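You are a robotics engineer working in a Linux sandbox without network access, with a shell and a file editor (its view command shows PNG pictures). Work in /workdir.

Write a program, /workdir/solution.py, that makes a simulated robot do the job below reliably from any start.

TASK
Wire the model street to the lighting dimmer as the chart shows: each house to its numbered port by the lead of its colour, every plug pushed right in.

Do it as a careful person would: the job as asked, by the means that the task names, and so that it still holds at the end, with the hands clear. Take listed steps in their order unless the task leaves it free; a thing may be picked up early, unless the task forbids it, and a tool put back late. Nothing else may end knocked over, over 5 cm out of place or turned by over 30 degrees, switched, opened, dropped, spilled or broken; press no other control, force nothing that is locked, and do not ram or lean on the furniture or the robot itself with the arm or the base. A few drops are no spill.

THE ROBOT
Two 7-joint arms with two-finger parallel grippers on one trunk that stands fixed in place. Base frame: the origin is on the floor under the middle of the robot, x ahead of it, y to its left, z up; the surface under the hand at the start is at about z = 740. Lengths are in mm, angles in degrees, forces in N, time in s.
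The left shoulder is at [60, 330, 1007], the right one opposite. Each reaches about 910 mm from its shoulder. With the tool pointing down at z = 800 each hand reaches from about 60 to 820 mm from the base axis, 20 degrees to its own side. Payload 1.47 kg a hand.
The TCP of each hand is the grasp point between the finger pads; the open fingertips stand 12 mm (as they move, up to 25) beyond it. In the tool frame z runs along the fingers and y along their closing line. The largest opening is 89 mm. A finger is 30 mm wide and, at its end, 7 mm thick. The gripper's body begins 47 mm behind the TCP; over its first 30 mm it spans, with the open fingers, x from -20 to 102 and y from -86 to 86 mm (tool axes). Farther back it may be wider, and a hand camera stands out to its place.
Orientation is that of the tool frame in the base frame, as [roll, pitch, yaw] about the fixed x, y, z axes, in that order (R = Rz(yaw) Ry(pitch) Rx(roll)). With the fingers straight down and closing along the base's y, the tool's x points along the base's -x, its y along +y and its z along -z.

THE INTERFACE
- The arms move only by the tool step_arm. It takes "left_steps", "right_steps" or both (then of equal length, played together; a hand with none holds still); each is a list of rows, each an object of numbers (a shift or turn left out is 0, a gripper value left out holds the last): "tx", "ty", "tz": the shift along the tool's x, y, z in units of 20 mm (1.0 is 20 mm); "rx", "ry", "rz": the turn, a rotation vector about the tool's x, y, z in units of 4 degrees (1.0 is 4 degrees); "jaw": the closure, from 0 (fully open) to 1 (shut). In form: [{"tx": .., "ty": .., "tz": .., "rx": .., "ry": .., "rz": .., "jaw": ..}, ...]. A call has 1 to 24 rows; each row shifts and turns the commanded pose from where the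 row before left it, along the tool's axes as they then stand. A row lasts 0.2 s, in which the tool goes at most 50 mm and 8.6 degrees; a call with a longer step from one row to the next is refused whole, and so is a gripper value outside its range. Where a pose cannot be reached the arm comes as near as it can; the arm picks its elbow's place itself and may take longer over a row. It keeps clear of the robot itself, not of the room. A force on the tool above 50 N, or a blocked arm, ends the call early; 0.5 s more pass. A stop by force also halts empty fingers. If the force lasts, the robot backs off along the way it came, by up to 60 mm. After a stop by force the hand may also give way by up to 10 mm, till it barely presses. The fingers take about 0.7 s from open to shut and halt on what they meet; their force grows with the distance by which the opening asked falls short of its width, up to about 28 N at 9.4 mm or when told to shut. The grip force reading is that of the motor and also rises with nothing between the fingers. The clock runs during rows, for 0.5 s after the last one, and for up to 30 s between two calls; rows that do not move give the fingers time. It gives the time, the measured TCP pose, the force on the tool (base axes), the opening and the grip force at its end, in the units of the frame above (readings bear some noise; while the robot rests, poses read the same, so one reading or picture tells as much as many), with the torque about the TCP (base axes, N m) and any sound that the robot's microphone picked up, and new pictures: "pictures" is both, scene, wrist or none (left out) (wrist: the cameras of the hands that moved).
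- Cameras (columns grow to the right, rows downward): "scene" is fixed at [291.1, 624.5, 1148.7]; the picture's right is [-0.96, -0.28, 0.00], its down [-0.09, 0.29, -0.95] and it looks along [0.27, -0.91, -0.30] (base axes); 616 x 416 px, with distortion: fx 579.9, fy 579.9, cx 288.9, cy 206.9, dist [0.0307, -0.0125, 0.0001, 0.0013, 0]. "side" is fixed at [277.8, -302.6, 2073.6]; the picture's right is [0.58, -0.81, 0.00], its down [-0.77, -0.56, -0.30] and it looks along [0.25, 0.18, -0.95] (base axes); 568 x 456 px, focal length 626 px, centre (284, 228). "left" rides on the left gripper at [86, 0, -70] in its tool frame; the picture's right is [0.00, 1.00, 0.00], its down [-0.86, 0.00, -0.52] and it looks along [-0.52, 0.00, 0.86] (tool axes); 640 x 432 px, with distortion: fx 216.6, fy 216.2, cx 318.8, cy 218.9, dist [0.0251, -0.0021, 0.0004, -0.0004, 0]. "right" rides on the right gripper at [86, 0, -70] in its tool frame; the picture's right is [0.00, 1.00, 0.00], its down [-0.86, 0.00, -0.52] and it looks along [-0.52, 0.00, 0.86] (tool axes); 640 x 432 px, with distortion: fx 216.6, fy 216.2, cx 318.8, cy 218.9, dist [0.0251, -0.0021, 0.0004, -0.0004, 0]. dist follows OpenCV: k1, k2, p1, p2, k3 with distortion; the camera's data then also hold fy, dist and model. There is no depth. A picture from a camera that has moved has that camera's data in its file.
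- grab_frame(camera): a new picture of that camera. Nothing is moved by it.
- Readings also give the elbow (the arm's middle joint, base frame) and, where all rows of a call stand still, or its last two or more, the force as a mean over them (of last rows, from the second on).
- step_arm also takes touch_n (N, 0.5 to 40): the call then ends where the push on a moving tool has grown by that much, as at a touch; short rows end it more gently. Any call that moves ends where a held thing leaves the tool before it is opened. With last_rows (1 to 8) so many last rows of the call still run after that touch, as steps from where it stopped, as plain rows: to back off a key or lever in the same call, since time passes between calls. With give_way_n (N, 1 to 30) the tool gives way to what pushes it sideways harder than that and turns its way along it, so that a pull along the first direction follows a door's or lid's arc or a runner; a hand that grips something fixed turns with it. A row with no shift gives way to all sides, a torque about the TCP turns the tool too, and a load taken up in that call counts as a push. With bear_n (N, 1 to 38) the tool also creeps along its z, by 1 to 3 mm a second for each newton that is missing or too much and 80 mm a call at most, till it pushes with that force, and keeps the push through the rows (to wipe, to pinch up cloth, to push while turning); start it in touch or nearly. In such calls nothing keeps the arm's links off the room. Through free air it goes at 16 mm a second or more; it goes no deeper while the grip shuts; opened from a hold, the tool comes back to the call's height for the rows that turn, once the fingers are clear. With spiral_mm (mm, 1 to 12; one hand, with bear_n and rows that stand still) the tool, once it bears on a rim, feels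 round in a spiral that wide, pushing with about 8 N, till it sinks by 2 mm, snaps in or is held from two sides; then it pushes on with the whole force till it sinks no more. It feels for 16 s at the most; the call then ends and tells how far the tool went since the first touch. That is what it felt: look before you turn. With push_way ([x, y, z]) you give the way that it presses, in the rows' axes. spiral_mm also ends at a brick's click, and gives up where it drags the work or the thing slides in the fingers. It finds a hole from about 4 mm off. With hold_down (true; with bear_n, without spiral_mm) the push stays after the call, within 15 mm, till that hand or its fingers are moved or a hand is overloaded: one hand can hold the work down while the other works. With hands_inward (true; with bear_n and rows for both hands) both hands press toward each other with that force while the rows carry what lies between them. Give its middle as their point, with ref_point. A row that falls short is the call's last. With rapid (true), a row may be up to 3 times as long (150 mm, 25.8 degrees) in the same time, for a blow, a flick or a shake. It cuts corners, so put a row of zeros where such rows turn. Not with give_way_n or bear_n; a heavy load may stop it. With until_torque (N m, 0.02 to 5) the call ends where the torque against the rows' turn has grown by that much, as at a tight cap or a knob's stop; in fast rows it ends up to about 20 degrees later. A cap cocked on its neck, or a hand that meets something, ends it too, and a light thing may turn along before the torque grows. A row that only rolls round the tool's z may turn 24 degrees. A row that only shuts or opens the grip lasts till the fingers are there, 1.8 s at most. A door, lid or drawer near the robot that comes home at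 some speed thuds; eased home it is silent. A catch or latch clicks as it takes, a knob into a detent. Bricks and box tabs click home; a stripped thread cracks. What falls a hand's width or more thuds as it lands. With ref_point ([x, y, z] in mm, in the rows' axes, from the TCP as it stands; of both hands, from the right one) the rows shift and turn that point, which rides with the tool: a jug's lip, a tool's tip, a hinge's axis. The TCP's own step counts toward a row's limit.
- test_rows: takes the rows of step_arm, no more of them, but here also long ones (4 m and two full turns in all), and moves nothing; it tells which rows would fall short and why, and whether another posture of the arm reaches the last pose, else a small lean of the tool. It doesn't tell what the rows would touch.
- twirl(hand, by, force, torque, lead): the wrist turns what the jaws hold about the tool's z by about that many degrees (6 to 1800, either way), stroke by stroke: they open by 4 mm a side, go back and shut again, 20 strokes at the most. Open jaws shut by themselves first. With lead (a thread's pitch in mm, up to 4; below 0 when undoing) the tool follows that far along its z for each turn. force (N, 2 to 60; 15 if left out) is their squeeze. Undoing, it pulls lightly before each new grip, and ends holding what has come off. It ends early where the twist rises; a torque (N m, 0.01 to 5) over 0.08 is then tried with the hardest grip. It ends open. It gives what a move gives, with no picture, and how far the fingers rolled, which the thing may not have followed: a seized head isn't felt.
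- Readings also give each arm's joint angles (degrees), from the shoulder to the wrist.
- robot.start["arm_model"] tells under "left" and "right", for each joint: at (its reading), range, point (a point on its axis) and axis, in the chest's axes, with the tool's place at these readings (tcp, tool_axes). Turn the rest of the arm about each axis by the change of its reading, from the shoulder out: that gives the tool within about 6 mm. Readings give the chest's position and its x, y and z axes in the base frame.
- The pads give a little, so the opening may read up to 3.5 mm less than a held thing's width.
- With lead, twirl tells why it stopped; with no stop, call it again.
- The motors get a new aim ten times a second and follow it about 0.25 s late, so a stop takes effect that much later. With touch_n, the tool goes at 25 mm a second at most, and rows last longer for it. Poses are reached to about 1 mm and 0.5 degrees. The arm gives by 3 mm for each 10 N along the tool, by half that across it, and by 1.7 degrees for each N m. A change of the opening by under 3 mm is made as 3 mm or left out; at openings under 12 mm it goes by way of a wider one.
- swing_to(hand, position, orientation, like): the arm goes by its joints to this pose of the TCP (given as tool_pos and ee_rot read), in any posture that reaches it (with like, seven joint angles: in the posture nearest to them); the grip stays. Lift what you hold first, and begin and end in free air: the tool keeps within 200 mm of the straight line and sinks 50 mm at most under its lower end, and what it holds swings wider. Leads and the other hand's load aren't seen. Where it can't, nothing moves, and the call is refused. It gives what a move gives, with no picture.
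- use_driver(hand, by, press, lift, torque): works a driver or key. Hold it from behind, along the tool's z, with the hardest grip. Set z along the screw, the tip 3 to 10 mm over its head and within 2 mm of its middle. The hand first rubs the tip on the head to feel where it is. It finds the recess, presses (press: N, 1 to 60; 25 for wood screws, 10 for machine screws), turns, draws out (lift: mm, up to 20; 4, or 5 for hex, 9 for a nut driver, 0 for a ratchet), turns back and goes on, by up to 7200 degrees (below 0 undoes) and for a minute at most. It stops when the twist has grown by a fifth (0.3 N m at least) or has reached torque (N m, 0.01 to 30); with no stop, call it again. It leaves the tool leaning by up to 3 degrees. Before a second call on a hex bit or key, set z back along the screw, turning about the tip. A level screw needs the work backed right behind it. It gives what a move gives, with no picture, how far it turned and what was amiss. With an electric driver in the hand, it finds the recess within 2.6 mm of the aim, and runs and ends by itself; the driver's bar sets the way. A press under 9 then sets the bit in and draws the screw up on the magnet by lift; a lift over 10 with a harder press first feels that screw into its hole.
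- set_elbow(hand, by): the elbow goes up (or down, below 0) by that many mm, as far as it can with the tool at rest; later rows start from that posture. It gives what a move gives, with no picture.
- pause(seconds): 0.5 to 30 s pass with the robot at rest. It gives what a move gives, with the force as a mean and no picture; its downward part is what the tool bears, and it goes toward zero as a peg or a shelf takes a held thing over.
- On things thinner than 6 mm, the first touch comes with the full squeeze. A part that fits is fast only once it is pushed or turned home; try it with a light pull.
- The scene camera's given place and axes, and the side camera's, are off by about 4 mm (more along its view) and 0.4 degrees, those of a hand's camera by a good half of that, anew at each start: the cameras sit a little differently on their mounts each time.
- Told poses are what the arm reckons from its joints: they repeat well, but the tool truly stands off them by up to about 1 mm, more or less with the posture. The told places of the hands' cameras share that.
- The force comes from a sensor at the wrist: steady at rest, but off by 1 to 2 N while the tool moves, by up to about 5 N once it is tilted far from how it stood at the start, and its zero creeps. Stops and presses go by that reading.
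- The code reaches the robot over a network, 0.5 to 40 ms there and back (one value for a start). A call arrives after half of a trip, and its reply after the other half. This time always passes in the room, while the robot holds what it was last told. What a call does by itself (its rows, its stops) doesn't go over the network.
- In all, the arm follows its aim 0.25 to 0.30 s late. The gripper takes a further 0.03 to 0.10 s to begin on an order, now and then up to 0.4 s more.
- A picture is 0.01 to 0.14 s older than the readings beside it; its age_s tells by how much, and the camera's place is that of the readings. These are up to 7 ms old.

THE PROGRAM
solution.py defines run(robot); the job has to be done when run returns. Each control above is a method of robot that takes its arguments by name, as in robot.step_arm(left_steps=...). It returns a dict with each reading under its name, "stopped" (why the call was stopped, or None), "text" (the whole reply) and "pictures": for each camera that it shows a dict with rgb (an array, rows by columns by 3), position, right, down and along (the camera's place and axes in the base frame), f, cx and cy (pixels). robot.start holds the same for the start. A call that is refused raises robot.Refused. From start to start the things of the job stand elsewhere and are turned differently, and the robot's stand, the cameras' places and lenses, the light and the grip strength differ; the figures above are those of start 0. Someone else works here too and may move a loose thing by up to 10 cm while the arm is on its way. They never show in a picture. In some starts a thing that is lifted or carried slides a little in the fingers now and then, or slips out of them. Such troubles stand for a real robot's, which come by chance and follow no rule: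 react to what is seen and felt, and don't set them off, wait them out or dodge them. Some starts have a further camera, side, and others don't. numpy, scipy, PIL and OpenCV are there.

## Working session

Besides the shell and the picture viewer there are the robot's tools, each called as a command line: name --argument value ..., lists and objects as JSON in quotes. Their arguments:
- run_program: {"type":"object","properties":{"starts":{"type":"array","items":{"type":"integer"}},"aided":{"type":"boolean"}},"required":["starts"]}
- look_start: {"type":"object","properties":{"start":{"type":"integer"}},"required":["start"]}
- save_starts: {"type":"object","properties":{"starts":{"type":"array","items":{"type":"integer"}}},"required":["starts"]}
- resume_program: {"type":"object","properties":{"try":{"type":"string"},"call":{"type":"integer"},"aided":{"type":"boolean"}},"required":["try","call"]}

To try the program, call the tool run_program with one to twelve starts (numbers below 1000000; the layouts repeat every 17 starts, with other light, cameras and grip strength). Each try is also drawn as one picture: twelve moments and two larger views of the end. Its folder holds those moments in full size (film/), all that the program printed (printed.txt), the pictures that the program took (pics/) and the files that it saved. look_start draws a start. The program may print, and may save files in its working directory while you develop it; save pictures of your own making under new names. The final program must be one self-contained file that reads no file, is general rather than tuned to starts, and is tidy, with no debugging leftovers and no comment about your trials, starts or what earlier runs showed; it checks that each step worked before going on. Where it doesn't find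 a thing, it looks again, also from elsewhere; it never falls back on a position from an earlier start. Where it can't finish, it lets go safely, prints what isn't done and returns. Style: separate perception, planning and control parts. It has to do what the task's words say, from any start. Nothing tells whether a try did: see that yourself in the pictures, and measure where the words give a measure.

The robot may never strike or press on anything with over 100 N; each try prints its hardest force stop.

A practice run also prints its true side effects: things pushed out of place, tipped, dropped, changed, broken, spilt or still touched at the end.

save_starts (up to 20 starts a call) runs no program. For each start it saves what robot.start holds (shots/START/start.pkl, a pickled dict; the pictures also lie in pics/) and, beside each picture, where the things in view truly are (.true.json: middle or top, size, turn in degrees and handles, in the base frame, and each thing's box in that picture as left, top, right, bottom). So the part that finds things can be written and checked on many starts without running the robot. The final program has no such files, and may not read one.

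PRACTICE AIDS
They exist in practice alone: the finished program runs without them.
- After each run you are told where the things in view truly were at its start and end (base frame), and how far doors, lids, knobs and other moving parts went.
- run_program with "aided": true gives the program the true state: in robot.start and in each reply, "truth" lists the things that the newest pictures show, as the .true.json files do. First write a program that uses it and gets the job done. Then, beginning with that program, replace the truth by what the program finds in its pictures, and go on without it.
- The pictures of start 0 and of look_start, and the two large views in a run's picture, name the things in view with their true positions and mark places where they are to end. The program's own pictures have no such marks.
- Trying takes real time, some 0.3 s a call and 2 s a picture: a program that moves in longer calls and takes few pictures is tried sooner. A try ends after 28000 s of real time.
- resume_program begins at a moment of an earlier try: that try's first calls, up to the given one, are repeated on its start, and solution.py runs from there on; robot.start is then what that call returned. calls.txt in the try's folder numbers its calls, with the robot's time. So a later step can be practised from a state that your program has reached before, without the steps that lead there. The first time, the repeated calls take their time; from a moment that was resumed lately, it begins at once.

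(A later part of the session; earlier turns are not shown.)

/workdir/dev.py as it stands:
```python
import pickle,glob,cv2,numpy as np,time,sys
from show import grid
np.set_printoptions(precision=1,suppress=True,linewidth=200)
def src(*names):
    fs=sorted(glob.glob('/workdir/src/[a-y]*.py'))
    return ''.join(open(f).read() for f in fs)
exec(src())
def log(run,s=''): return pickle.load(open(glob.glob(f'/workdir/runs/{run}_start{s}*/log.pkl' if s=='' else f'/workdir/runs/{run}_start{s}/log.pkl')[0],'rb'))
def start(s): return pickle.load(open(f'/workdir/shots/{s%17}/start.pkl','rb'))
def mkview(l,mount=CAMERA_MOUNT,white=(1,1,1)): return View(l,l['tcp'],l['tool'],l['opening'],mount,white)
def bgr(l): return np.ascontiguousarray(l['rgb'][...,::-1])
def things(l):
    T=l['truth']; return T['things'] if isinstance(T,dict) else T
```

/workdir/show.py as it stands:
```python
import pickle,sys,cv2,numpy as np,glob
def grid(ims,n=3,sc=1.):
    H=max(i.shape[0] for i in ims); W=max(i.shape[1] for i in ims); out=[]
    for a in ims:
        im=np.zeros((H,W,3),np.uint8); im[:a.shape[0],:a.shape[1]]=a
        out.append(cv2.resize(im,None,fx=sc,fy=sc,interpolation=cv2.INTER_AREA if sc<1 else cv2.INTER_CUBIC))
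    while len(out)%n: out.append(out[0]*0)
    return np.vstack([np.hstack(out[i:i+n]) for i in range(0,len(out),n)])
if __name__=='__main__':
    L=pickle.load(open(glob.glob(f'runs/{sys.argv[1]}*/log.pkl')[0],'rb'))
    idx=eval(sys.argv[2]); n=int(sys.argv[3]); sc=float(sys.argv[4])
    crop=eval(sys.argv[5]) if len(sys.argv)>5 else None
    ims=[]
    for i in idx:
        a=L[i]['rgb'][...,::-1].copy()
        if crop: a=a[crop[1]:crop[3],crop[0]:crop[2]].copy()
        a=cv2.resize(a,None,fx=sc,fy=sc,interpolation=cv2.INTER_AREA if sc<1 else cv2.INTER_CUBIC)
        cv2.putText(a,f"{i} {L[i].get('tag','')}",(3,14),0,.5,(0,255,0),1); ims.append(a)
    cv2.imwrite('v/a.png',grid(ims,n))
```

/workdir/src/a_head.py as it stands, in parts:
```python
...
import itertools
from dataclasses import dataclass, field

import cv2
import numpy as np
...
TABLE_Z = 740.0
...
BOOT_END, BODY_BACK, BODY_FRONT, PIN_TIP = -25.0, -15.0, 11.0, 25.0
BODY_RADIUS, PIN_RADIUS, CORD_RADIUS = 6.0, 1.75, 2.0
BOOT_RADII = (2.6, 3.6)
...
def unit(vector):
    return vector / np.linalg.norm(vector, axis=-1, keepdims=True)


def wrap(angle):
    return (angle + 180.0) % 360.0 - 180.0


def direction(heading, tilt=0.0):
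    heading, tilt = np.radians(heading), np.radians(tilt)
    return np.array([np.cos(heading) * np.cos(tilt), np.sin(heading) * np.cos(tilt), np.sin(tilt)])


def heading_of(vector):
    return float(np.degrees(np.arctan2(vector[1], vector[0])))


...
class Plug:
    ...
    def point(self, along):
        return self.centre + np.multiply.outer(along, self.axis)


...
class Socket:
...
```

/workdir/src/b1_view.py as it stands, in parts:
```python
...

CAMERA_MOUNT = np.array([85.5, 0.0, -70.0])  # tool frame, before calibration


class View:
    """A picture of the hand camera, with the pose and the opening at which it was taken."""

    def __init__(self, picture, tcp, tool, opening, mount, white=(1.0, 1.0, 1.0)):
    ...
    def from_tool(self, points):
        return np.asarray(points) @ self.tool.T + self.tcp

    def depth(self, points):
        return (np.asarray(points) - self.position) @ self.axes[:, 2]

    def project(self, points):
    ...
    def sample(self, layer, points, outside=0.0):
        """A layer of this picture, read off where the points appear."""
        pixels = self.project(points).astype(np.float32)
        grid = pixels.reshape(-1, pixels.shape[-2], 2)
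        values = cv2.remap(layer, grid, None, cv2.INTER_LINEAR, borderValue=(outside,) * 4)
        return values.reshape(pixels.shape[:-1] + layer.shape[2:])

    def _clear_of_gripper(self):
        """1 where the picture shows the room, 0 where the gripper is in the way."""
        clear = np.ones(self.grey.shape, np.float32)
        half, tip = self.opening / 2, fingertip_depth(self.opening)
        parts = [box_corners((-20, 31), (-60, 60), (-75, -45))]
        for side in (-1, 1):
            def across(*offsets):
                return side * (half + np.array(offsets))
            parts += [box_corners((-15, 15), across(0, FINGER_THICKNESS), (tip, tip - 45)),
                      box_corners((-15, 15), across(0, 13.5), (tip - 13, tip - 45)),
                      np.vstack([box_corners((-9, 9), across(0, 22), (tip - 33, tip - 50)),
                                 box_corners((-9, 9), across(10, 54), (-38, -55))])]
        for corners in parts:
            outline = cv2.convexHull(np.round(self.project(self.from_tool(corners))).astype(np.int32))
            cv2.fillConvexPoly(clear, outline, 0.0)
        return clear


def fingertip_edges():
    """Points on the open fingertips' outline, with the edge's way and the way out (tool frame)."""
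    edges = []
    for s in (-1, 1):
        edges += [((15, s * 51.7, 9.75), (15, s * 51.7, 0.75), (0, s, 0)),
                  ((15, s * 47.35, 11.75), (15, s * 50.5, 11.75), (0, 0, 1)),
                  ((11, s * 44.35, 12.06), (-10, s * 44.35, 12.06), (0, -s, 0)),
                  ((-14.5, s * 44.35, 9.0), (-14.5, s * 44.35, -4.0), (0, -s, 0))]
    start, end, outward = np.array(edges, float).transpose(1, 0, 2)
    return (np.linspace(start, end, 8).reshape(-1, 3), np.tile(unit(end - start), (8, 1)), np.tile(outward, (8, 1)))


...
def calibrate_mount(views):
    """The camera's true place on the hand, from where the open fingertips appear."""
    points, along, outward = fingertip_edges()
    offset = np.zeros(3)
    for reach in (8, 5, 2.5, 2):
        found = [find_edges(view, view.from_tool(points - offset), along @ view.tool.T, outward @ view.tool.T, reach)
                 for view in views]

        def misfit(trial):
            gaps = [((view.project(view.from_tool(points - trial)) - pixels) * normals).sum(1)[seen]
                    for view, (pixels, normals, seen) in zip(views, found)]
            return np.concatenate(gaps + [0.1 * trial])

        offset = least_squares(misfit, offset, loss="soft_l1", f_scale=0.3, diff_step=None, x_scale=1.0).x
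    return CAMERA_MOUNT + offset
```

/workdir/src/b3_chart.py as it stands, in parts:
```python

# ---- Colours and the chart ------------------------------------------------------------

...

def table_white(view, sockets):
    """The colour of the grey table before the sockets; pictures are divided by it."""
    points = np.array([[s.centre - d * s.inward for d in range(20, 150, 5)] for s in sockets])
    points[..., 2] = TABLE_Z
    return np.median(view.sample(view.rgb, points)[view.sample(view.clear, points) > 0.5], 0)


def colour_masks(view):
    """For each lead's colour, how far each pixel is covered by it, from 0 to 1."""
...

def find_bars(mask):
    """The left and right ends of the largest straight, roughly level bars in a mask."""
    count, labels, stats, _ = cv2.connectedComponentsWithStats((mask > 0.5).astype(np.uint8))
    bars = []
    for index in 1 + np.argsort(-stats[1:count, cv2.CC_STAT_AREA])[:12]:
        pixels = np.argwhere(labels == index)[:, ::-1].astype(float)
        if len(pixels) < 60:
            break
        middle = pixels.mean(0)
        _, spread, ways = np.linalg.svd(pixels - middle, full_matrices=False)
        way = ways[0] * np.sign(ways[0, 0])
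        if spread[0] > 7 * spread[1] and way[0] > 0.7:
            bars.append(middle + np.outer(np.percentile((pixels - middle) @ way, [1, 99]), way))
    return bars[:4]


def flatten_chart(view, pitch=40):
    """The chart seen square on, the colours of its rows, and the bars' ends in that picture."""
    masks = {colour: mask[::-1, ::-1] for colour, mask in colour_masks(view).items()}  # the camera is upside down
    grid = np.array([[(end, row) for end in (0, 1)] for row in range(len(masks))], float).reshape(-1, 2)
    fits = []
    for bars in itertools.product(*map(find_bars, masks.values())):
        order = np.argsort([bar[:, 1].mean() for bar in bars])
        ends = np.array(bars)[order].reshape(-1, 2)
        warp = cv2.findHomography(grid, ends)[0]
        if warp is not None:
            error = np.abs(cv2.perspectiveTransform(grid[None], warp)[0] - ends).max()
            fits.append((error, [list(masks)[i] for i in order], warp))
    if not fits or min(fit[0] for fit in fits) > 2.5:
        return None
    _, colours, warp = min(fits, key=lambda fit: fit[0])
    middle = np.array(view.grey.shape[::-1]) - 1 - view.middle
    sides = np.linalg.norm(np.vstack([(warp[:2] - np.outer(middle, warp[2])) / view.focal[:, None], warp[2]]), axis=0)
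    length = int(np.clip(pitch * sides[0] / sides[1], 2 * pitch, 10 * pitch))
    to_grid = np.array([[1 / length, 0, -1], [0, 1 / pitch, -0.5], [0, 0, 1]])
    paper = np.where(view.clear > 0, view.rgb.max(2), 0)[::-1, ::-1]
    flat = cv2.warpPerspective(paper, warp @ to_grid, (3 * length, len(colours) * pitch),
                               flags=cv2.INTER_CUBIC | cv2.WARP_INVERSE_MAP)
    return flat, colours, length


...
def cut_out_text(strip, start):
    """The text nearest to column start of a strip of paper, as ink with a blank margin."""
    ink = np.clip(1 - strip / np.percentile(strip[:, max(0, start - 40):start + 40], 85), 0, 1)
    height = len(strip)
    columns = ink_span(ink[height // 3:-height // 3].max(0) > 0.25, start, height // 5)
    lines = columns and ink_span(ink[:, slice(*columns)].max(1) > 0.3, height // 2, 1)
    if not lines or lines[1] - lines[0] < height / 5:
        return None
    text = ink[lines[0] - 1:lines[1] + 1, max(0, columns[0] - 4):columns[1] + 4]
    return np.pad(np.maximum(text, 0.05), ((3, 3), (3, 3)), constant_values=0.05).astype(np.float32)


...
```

View /workdir/v/a.png

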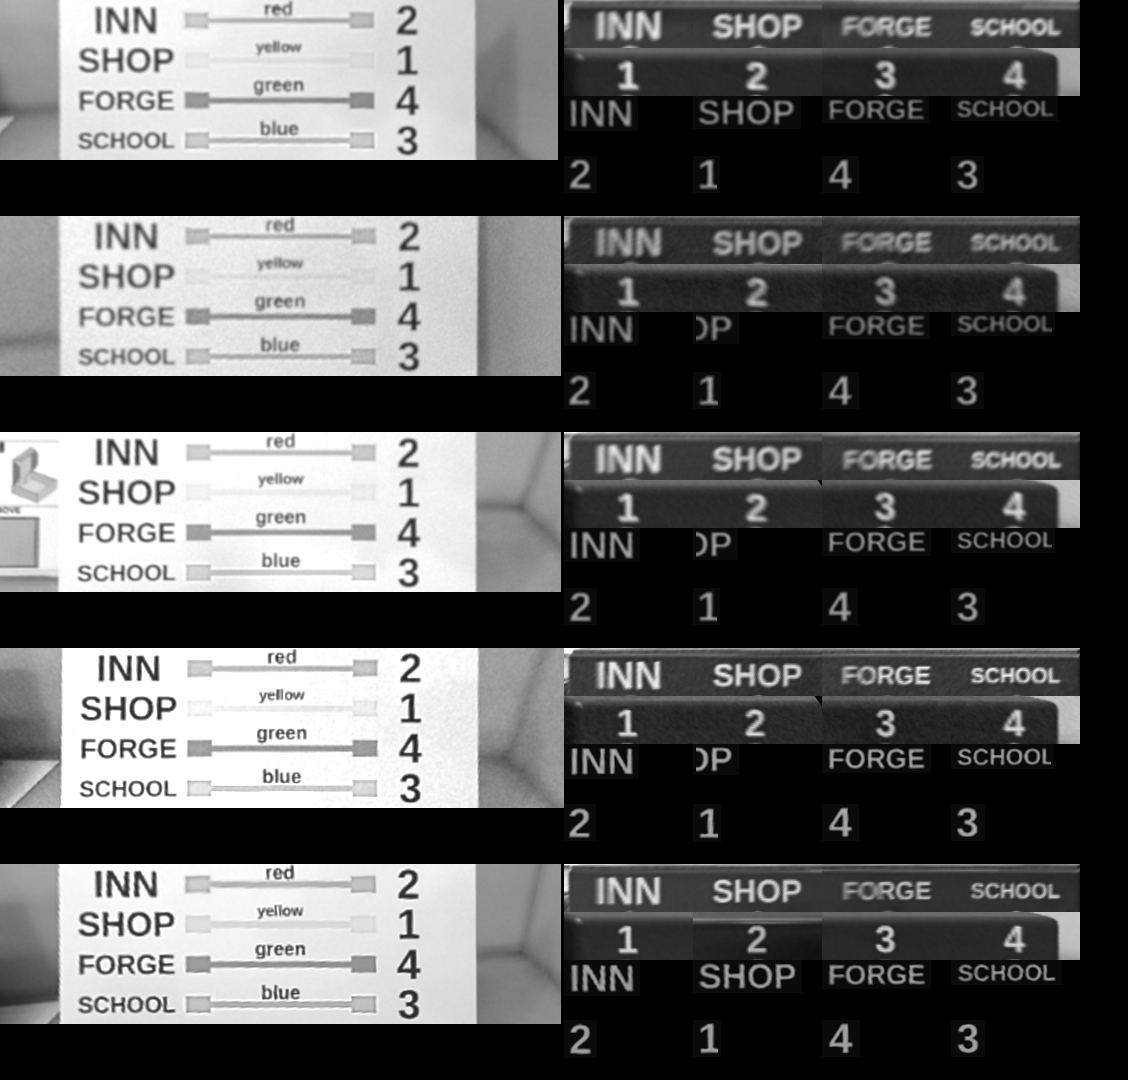

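```bash
cd /workdir && sed -i 's|ink\[height // 3:-height // 3\].max(0) > 0.25|ink[height // 7:-height // 7].max(0) > 0.25|' src/b3_chart.py && python3 - <<'E'
import re
p='/workdir/src/b3_chart.py'; s=open(p).read()
a=s.index('# ---- Colours and the chart'); b=s.index('def find_bars')
s=s[:a]+'# ---- The chart ------------------------------------------------------------------------\n\n'+s[b:]
s=s.replace('colour_masks(view).items()','view.colours.items()')
open(p,'w').write(s)
p='/workdir/src/b1_view.py'; s=open(p).read()
s=s.replace('''before calibration

''','''before calibration

# Hue, its leeway, and the saturation at which a pixel counts as half covered.
LEAD_COLOURS = {"red": (2, 13, 0.34), "yellow": (53, 17, 0.45), "green": (125, 40, 0.21), "blue": (220, 35, 0.32)}

''',1)
s=s.replace('''    def _clear_of_gripper(self):''','''    def colour_cover(self, colour, darkest=0.3):
        """How far each pixel is covered by a lead's colour, from 0 to 1."""
        middle, leeway, half = LEAD_COLOURS[colour]
        hue, saturation, value = cv2.split(cv2.cvtColor(self.rgb, cv2.COLOR_RGB2HSV))
        lit = np.clip(2.5 * saturation * value / darkest - 0.8, 0, 1) * np.clip(2 * value / darkest - 2, 0, 1)
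        near_hue = np.clip((leeway - np.abs(wrap(hue - middle))) / 6 + 0.5, 0, 1)
        return self.clear * lit * near_hue * np.clip(saturation / half - 0.5, 0, 1)

    @cached_property
    def colours(self):
        return {colour: self.colour_cover(colour) for colour in LEAD_COLOURS}

    def other_colours(self, colour):
        return np.max([cover for name, cover in self.colours.items() if name != colour], 0)

    def _clear_of_gripper(self):''')
s=s.replace('''def fingertip_edges():''','''def table_white(view, sockets):
    """The colour of the grey table before the sockets; later pictures are divided by it."""
    points = np.array([[s.centre - d * s.inward for d in range(20, 150, 5)] for s in sockets])
    points[..., 2] = TABLE_Z
    return np.median(view.sample(view.rgb, points)[view.sample(view.clear, points) > 0.5], 0)


def fingertip_edges():''')
s=s.replace(', diff_step=None, x_scale=1.0','')
open(p,'w').write(s)
p='/workdir/src/a_head.py'; s=open(p).read()
s=s.replace('from dataclasses import dataclass, field\n','from dataclasses import dataclass, field\nfrom functools import cached_property\n')
open(p,'w').write(s)
E
cat > src/b4_plugs.py <<'E'


# ---- Plugs and cords ------------------------------------------------------------------

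LYING_Z = TABLE_Z + BODY_RADIUS
CIRCLE = np.column_stack([f(np.linspace(0, 2 * np.pi, 12, endpoint=False)) for f in (np.cos, np.sin)])
BODY = ((BODY_FRONT, BODY_RADIUS), (BODY_BACK, BODY_RADIUS))
BOOT = ((BODY_BACK, BOOT_RADII[1]), (BOOT_END, BOOT_RADII[0]))
CORD_STUB = ((BOOT_END, CORD_RADIUS), (BOOT_END - 6, CORD_RADIUS))


def outside_by(view, plug, pixels, parts=(BODY, BOOT, CORD_STUB)):
    """How many pixels each pixel lies outside the plug's outline; below 0 inside."""
    axis = plug.axis
    side = unit(np.cross(axis, view.position - plug.centre))
    circle = CIRCLE @ [side, np.cross(side, axis)]
    along, radius = np.array(parts).transpose(2, 0, 1)[..., None, None]
    distances = []
    for rim in view.project(plug.centre + along * axis + radius * circle).reshape(len(parts), -1, 2):
        outline = rim[cv2.convexHull(rim.astype(np.float32), returnPoints=False)[:, 0]]
        normals = (np.roll(outline, -1, 0) - outline)[:, ::-1] * [1, -1]
        normals /= np.linalg.norm(normals, axis=1, keepdims=True) + 1e-9
        distances.append((pixels @ normals.T - (outline * normals).sum(1)).max(1))
    return np.min(distances, 0)


def pixels_around(view, plug, margin):
    """The pixels within about margin mm of the plug's outline, and the pixels to a millimetre."""
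    scale = view.focal[0] / max(view.depth(plug.centre), 30)
    ends = view.project(plug.point([BOOT_END - 6, BODY_FRONT]))
    reach, size = 2 * (BODY_RADIUS + margin) * scale, view.grey.shape[::-1]
    low, high = np.clip([ends.min(0) - reach, ends.max(0) + reach], 0, size).astype(int)
    pixels = np.mgrid[low[0]:high[0], low[1]:high[1]].reshape(2, -1).T
    return pixels[outside_by(view, plug, pixels) < margin * scale], scale


def fit_outline(views, model, spread, darkest=None):
    """The plug model(values) that fits the views best, for values within about spread of zero.

    Its quality is how well its colour fills the body and the boot and stays out of their
    surroundings. What the fingers or other leads hide is left out.
    """
    values, spread = np.zeros(len(spread)), np.array(spread, float)
    colour = model(values).colour
    layers = [(view.colours[colour] if darkest is None else view.colour_cover(colour, darkest),
               view.clear * (1 - cv2.dilate(view.other_colours(colour), np.ones((3, 3), np.uint8)))) for view in views]
    for margin in (9, 5):
        patches = []
        for view, (cover, weight) in zip(views, layers):
            pixels, scale = pixels_around(view, model(values), margin)
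            patches.append((view, pixels, cover[pixels[:, 1], pixels[:, 0]], weight[pixels[:, 1], pixels[:, 0]], scale))

        def misfit(trial):
            plug = model(trial)
            return np.concatenate([weight * (0.5 - 0.5 * np.tanh(outside_by(view, plug, pixels)) - cover)
                                   for view, pixels, cover, weight, _ in patches] + [trial / spread])

        values = least_squares(misfit, values, xtol=1e-3, ftol=1e-3, max_nfev=15).x
    plug, qualities = model(values), []
    for view, pixels, cover, weight, scale in patches:
        def mean_cover(zone):
            return (cover * weight)[zone].sum() / max(weight[zone].sum(), 0.4 * zone.sum(), 1)
        body, boot, whole = (outside_by(view, plug, pixels, parts) / scale for parts in ([BODY], [BOOT], [BODY, BOOT, CORD_STUB]))
        qualities.append(0.75 * mean_cover(body < -0.7) + 0.25 * mean_cover((boot < -0.5) & (body > 0.5))
                         - 1.5 * mean_cover((whole > 1.5) & (body < 5)))
    plug.quality = min(qualities)
    return plug


def fit_lying(views, guess):
    """Fit a plug on the table. Two views also tell if it is propped up on a cord."""
    def model(v):
        return Plug(guess.colour, np.array([*guess.centre[:2], LYING_Z]) + v[:3], guess.heading + v[3], v[4])
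    return fit_outline(views, model, (9, 9, 2, 20, 3) if len(views) > 1 else (9, 9, 0.01, 20, 0.01))


def fit_seated(view, colour, socket):
    """Fit a plug in a socket; also gives the gap between its body and the face."""
    def model(v):
        return Plug(colour, socket.centre - (BODY_FRONT + v[0]) * socket.inward + v[1] * socket.left, socket.heading)
    plug = fit_outline([view], model, (8, 1))
    return plug, (socket.centre - plug.point(BODY_FRONT)) @ socket.inward


def fit_held(view, colour, hold):
    """Fit the plug between the fingers. Gives the hold, (x, z, tilt) in the tool frame, and the quality."""
    def model(v):
        x, z, tilt = hold + v
        axis = view.tool @ [-np.cos(np.radians(tilt)), 0, -np.sin(np.radians(tilt))]
        return Plug(colour, view.from_tool([x, 0, z]), heading_of(axis), np.degrees(np.arcsin(axis[2])))
    plug = fit_outline([view], model, (1.5, 1.0, 4), darkest=0.03)
    (x, _, z), axis = (plug.centre - view.tcp) @ view.tool, plug.axis @ view.tool
    return np.array([x, z, np.degrees(np.arctan2(-axis[2], -axis[0]))]), plug.quality


def without_plugs(view, cover, plugs, margin=1.5):
    """A colour cover with these plugs rubbed out."""
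    cover = cover.copy()
    for plug in plugs:
        pixels, _ = pixels_around(view, plug, margin)
        cover[pixels[:, 1], pixels[:, 0]] = 0
    return cover


def table_grid(low, high, z, step=1.0):
    xs, ys = np.arange(low[0], high[0], step), np.arange(low[1], high[1], step)
    return np.dstack(np.broadcast_arrays(xs[:, None], ys[None], z))


def plug_filter(heading, step):
    """Answers 1 to a plug seen from above with this heading, and much less to a cord."""
    x, y = np.mgrid[-20:21, -20:21] * step
    way = direction(heading)
    along, across = x * way[0] + y * way[1], np.abs(y * way[0] - x * way[1])
    body = (along > BODY_BACK) & (along < BODY_FRONT) & (across < BODY_RADIUS)
    boot = (along > BOOT_END) & (along <= BODY_BACK) & (across < BOOT_RADII[0])
    around = (along > BOOT_END) & (along < BODY_FRONT + 9) & (across < 14) & ((across > 9) | (along > BODY_FRONT + 3))
    return (0.8 * body / body.sum() + 0.2 * boot / boot.sum() - 0.8 * around / around.sum()).astype(np.float32)


def find_lying(view, colour, area, known=(), most=2):
    """The plugs of a colour that lie within an area (low corner, high corner), best first."""
    step, headings = 1.5, np.arange(0, 360, 15)
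    grid = table_grid(area[0] - 30, area[1] + [8, 30], LYING_Z, step)
    cover = np.maximum(without_plugs(view, view.colours[colour], known), 0.35 * view.other_colours(colour))
    plan = view.sample(cover, grid)
    answers = np.array([cv2.filter2D(plan, -1, plug_filter(h, step), borderType=cv2.BORDER_CONSTANT) for h in headings])
    best = answers.max(0)
    peaks = np.argwhere((best > 0.42) & (best == maximum_filter(best, 13)))
    fits = []
    for i, j in sorted(peaks, key=lambda peak: -best[tuple(peak)])[:most + 2]:
        guess = Plug(colour, grid[i, j], headings[answers[:, i, j].argmax()])
        turned = Plug(colour, guess.point(BODY_BACK + BODY_FRONT), guess.heading + 180)
        fits += [fit_lying([view], guess), fit_lying([view], turned)]
    plugs = []
    for plug in sorted(fits, key=lambda fit: -fit.quality):
        middle = plug.point((BODY_BACK + BODY_FRONT) / 2)
        apart = all(np.linalg.norm(other.point([-10, -2, 6]) - middle, axis=1).min() > 9 for other in plugs)
        if plug.quality > 0.55 and apart and np.all((area[0] < middle[:2]) & (middle[:2] < area[1])):
            plug.heading = wrap(plug.heading)
            plugs.append(plug)
    return plugs[:most]


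def trace_cord(view, plug, length=260.0, step=5.0):
    """Points along the cord from the plug's boot, step mm apart, as far as it can be followed."""
    cover = np.maximum(view.colours[plug.colour], 0.4 * view.other_colours(plug.colour))
    points, heading, blind = [plug.point(BOOT_END)], plug.heading + 180, 0
    turns, ahead = np.arange(-24, 25, 3.0), np.arange(2.0, 16, 2)
    while len(points) * step <= length and blind < 4:
        angles = np.radians(heading + turns[:, None] * (0.8 + ahead / 25))
        probes = points[-1] + ahead[:, None] * np.dstack([np.cos(angles), np.sin(angles), 0 * angles])
        probes[..., 2] = TABLE_Z + CORD_RADIUS + 4 * 0.8 ** len(points)
        scores = view.sample(cv2.GaussianBlur(cover, (0, 0), 1.0), probes).mean(1) - 0.1 * (turns / 24) ** 2
        heading += turns[scores.argmax()]
        points.append(np.array([*(points[-1] + step * direction(heading))[:2], probes[0, 0, 2]]))
        blind = 0 if view.sample(view.colours[plug.colour], points[-1][None])[0] > 0.3 else blind + 1
    return np.array(points[:len(points) - blind])
E
cat > t.py <<'E'
from dev import *
FACE={1:618,10:568,11:568,6:618}
ims=[];E=[]
for s in (1,3,4,5,7,10,11,13,15,16):
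    L=log('010',s); m=calibrate_mount([mkview(L[0])]); v=mkview(L[0],m); f=FACE.get(s,668); dy={4:-50,15:-100}.get(s,0)
    so=[Socket(np.array([f,y+dy,774.]),0) for y in (66,6,-54,-114,-195,-245,-295,-345)]
    l=L[5] if len(L)>5 else L[0]
    v=mkview(l,m,table_white(v,so)); area=(np.array([f-290,-495.+dy]),np.array([f,190.+dy])); t=time.time(); a=bgr(l); o=''
    for c in LEAD_COLOURS:
        T=[t_ for t_ in things(l) if t_['name']==c+' jack plug']
        for p in find_lying(v,c,area,most=4):
            tt=min(T,key=lambda t_:np.linalg.norm(t_['centre']-p.centre)); e=p.centre-tt['centre']
            o+=f" {c[0]}{p.quality:.2f}({e[0]:.0f},{e[1]:.0f},{wrap(p.heading-tt['yaw']-90):.0f})"
            cv2.polylines(a,[v.project(trace_cord(v,p)).astype(np.int32)],False,(255,255,255),1)
            cv2.line(a,*[tuple(x) for x in v.project(p.point([0,25])).astype(int).tolist()],(0,0,0),1)
    print(s,o,round(time.time()-t,1)); ims.append(a[:280])
cv2.imwrite('v/a.png',grid(ims,3))
E
python3 t.py
```

```text
1  r0.99(0,1,0) r0.99(-0,1,-0) y0.94(-1,-1,-1) y0.93(-0,-2,-2) y0.63(13,-40,150) g0.99(0,2,0) g0.98(1,2,0) b0.99(0,-1,0) b0.99(0,0,0) 2.6
3  r0.99(0,1,0) r0.99(-1,1,-0) y0.94(-2,-0,-1) y0.89(-2,-1,-2) g1.00(-2,1,2) g1.00(-2,1,1) b0.99(0,-0,-0) b0.99(-1,-0,-0) 2.0
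4  r0.99(0,1,0) r0.98(0,2,0) y0.98(-1,0,0) y0.97(-1,-1,-1) g1.00(-0,1,-0) g1.00(-0,1,-0) b0.98(-0,-0,0) b0.98(0,1,0) 2.0
5  r1.00(-1,0,-0) r0.99(-1,-0,-0) y0.99(-1,-0,-1) y0.94(-0,-1,-1) g0.99(-1,1,2) g0.99(-1,1,2) b1.00(-0,-1,-1) b0.99(-1,-1,0) 2.6
7  r0.99(-1,0,-0) r0.98(-0,-0,-0) y0.99(-2,-0,-1) y0.96(-2,-0,-1) g1.00(-1,-1,1) g0.99(-2,-1,2) b1.00(-1,-1,-0) b1.00(-1,-1,-1) b0.68(-10,-123,178) 2.8
10  r0.99(2,-0,-0) r0.98(1,-1,-0) y0.93(-1,-3,-1) y0.81(-0,-4,-1) g0.99(0,-0,0) g0.98(1,1,1) b0.99(-0,-3,-1) b0.98(-0,-3,-1) b0.60(3,-109,168) 2.0
11  r0.99(-0,1,-0) r0.99(-1,0,-0) y0.97(-1,-0,-0) y0.94(-1,-1,-1) g1.00(-1,0,1) g1.00(-0,1,1) b1.00(0,-0,1) b1.00(0,-0,1) 2.3
13  r0.99(-1,1,-0) r0.99(-0,0,-0) y0.94(-3,-1,-2) y0.86(-2,-2,-2) g1.00(-2,1,1) g0.99(-1,1,1) b0.99(-1,-0,1) b0.99(-2,-1,1) 2.2
15  r1.00(1,-2,0) r1.00(2,-1,-0) y0.98(-0,-3,-1) y0.98(0,-3,-2) g1.00(1,-3,2) g0.99(1,-2,1) b0.98(-0,-2,-1) b0.98(1,-1,-0) 2.4
16  r0.96(0,1,-0) r0.96(-1,1,0) y0.94(-2,-1,-1) y0.91(-3,-1,-1) g0.94(0,3,1) g0.93(1,3,1) b0.98(0,-1,0) b0.98(0,-1,-0) 2.1
```

View /workdir/v/a.png

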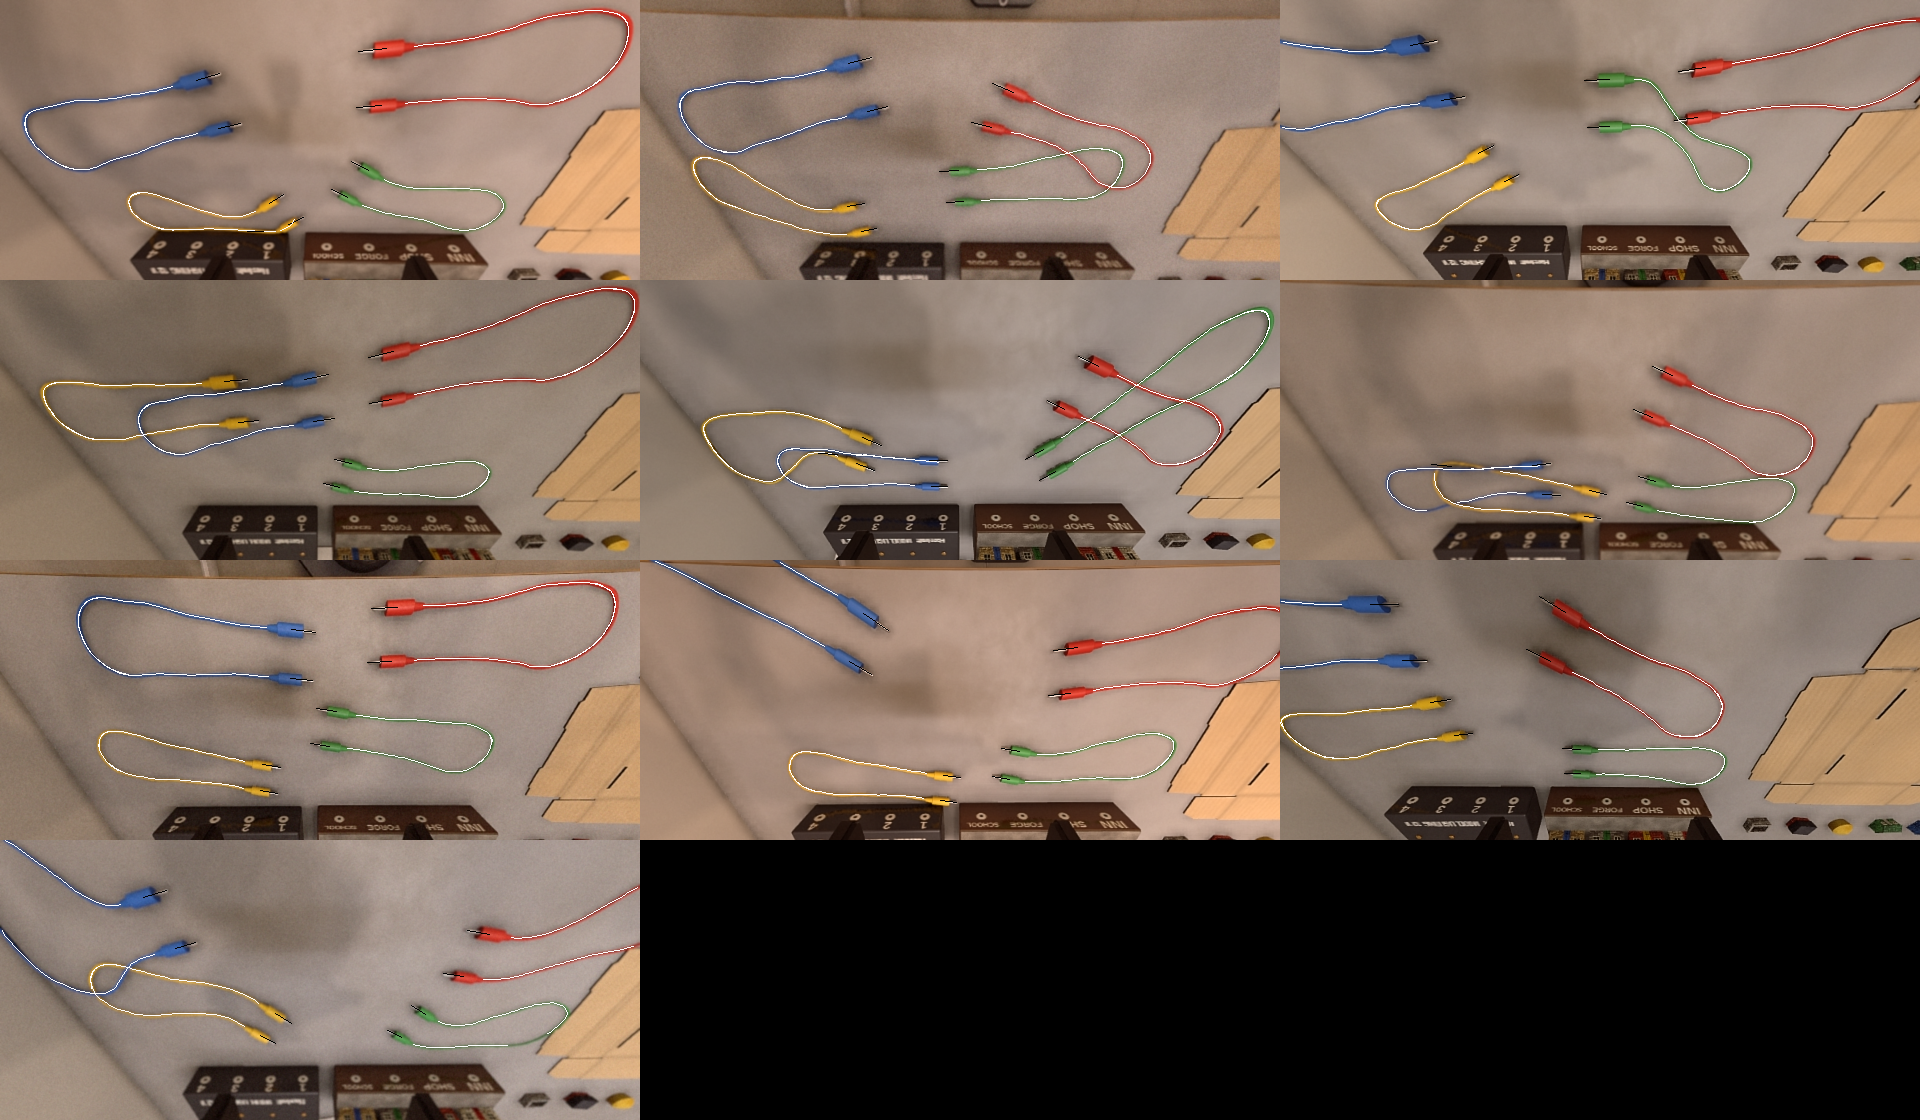

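```bash
cd /workdir && cat > t.py <<'E'
from dev import *
import geo
m=CAMERA_MOUNT+[-1.04,-.11,1.17]; w=np.array([159,140,132.])
for n,c,idx in(('003','red',[2,4,6,8,10]),('009','green',[1,3,4,7,8]),('009','yellow',[13,15,16,19,20])):
    L=geo.log(n)
    for i in idx:
        v=View(L[i],*L[i]['right_pose'],12.3,m,w); t=time.time(); h,q=fit_held(v,c,np.array([-7,20,0.])); t=time.time()-t
        tr=''
        for j in (i,i+1,i+2):
            if j<len(L) and L[j].get('truth') and np.allclose(L[j]['right_pose'][0],L[i]['right_pose'][0]):
                T=[t_ for t_ in things(L[j]) if t_['name']==c+' jack plug']
                if T:
                    tt=min(T,key=lambda t_:np.linalg.norm(t_['centre']-v.tcp)); tr=((tt['centre']-v.tcp)@v.tool,tt['tilt'])
        print(n,i,h,round(q,2),tr,round(t,2))
ims=[]
L=log('010',13); m=calibrate_mount([mkview(L[0])])
for i in (0,4,6):
    v=mkview(L[i],m)
    a=v.sample(v.rgb,table_grid((650,-150),(770,110),803,.4))[...,::-1].astype(np.uint8).copy(); a[45::25,::8]=(0,255,0); ims.append(a)
for i in (0,4,6):
    v=mkview(L[i],m); Z,Y=np.meshgrid(np.arange(890,770,-.4),np.arange(-150,110,.4),indexing='ij')
    a=v.sample(v.rgb,np.dstack([Z*0+693,Y,Z]))[...,::-1].astype(np.uint8).copy(); a[::25,::8]=(0,255,0); ims.append(a)
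cv2.imwrite('v/a.png',grid(ims,3))
E
python3 t.py
```

```text
003 2 [-1.5 19.  14.8] 0.95 (array([-5.5, -0.1, 20.5]), 90) 0.14
003 4 [-5.2 20.9  3.9] 0.99 (array([-6.2, -0. , 20.4]), 90) 0.12
003 6 [-5.5 20.7  5.1] 0.96 (array([-6. , -0.3, 20.5]), 90) 0.08
003 8 [-4.7 20.8  6. ] 0.97 (array([-5.4, -0. , 20.4]), 90) 0.1
003 10 [-4.5 18.8 13.9] 0.69 (array([-5.5,  0.2, 20.5]), 90) 0.1
009 1 [-4.  23.1  4. ] 0.93 (array([-6.9,  0.5, 24.6]), 91) 0.11
009 3 [-4.5 22.8  1.4] 0.96 (array([-6.7,  0.1, 24.5]), 90) 0.1
009 4 [-4.3 23.8 -1. ] 0.85 (array([-6.7, -0.5, 23.4]), 90) 0.12
009 7 [-3.7 24.  -0.1] 0.89 (array([-6.5, -0.3, 24.5]), 90) 0.13
009 8 [  0.1  26.7 -11.5] 0.77 (array([-6.6, -0.3, 24.9]), 90) 0.18
009 13 [-7.  21.1  3.6] 0.55 (array([-6.8, -0.1, 20.3]), 90) 0.1
009 15 [-8.2 21.6  0.6] 0.6 (array([-7.8, -0.1, 19.9]), 90) 0.06
009 16 [-8.  21.2  4.5] 0.62 (array([-7.9, -0.6, 20. ]), 90) 0.08
009 19 [-6.6 21.6  3.9] 0.45 (array([-7.1, -0.4, 19.4]), 90) 0.09
009 20 [  2.   27.8 -15.2] 0.72 (array([-6.8, -0.4, 19.8]), 89) 0.18
```

View /workdir/v/a.png

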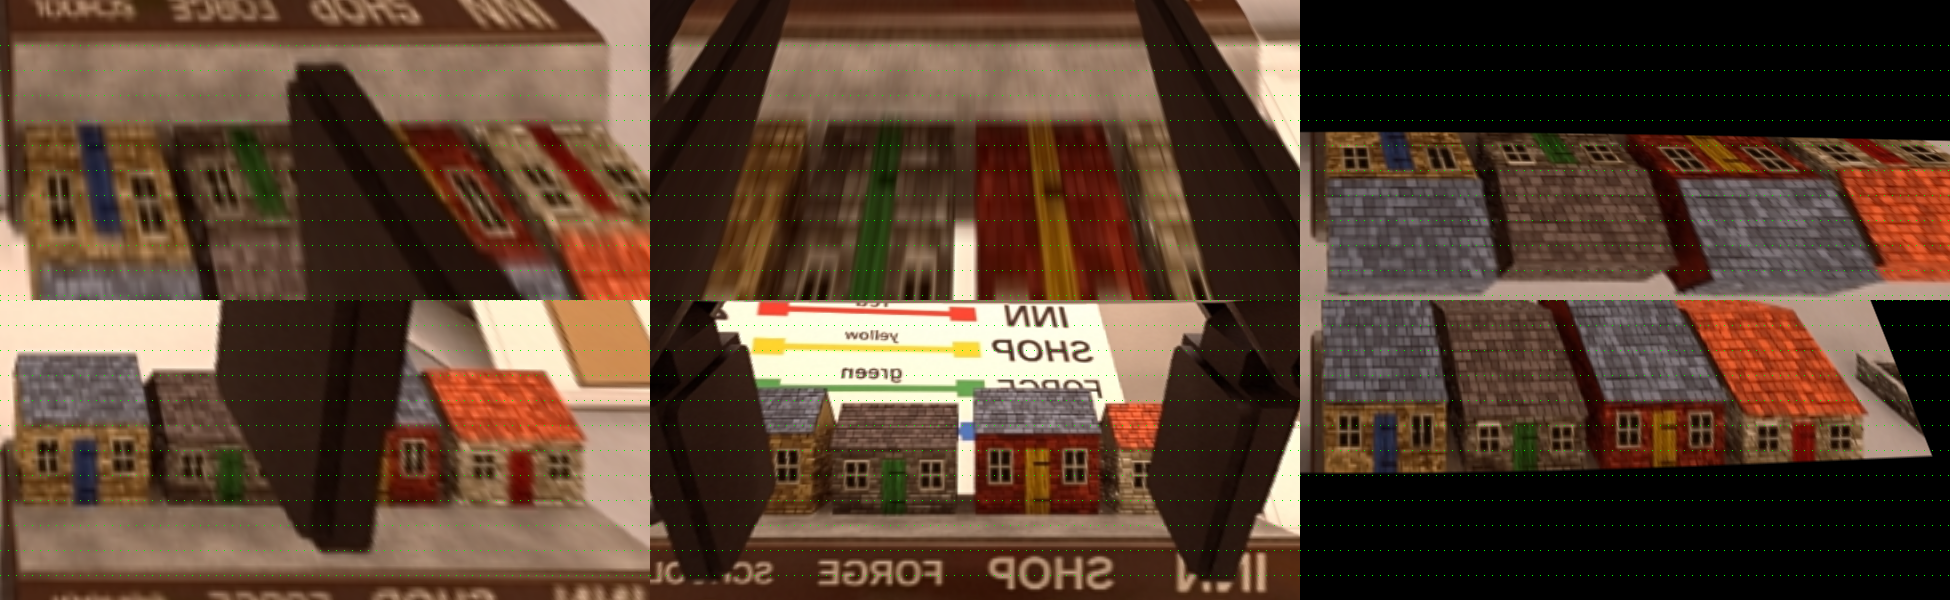

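```bash
cd /workdir && cat > t.py <<'E'
from dev import *
import geo
m=CAMERA_MOUNT+[-1.04,-.11,1.17]; w=np.array([159,140,132.]); ims=[]
for n,c,idx,h in(('003','red',[2,4,10],(-5.7,20.4)),('009','green',[3,7],(-6.7,24.5)),('009','yellow',[15,19],(-7.4,19.8))):
    L=geo.log(n)
    for i in idx:
        v=View(L[i],*L[i]['right_pose'],12.3,m,w)
        ax=v.tool@[-1,0,0]; p=Plug(c,v.from_tool([h[0],0,h[1]]),heading_of(ax),np.degrees(np.arcsin(ax[2])))
        K=6; x0,y0=302,228; W,H=34,96
        px=(np.mgrid[0:W*K,0:H*K].reshape(2,-1).T+.5)/K-.5+[x0,y0]; sd=outside_by(v,p,px).reshape(W*K,H*K).T
        def up(a): return cv2.resize(a[y0:y0+H,x0:x0+W],None,fx=K,fy=K,interpolation=cv2.INTER_NEAREST)
        a=up(np.clip((v.rgb/1.5)**.5*255,0,255).astype(np.uint8)[...,::-1]); a[np.abs(sd)<.09]=255
        b=up(cv2.cvtColor((v.colour_cover(c,.03)*255).astype(np.uint8),8)); b[np.abs(sd)<.09]=(0,0,255)
        ims.append(np.vstack([a,b]))
        hsv=cv2.cvtColor(cv2.blur(v.rgb,(3,1)),cv2.COLOR_RGB2HSV)[240:310:5,322]
        print(c,i,' '.join(f'{wrap(a):.0f}/{b*100:.0f}/{c_*100:.0f}' for a,b,c_ in hsv))
cv2.imwrite('v/a.png',grid(ims,7))
E
python3 t.py
```

```text
red 2 2/90/51 2/88/49 3/96/43 1/91/38 3/94/29 3/98/22 5/100/18 3/87/20 8/85/21 3/89/22 2/89/33 30/18/62 52/14/59 58/11/59
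red 4 4/92/60 3/91/59 4/96/51 1/95/48 3/86/50 5/94/41 3/90/29 3/87/19 3/99/17 0/92/20 1/94/30 38/13/77 48/10/73 62/6/82
red 10 5/93/74 4/90/78 4/92/69 3/94/60 4/88/50 -1/96/27 2/93/26 5/93/21 6/96/21 4/88/24 1/90/29 11/85/19 22/74/18 16/100/14
green 3 119/58/68 119/60/60 116/62/54 108/63/40 107/74/30 104/75/29 102/68/26 100/73/24 94/85/20 103/72/27 54/51/86 48/69/102 49/78/132 46/19/73
green 7 113/63/72 112/65/57 102/81/30 99/75/23 97/82/15 95/69/13 99/67/12 88/81/11 88/91/9 91/55/15 30/57/21 37/35/45 41/31/49 42/31/56
yellow 15 44/88/72 43/91/61 39/99/46 32/88/34 29/90/29 30/92/25 33/100/28 35/95/37 42/88/52 47/82/70 47/80/83 48/55/89 55/6/79 93/3/88
yellow 19 48/85/117 46/90/109 46/89/88 42/97/58 37/100/51 35/98/41 33/99/34 33/95/32 32/100/28 32/95/28 35/98/34 38/88/46 36/26/53 36/44/31
```

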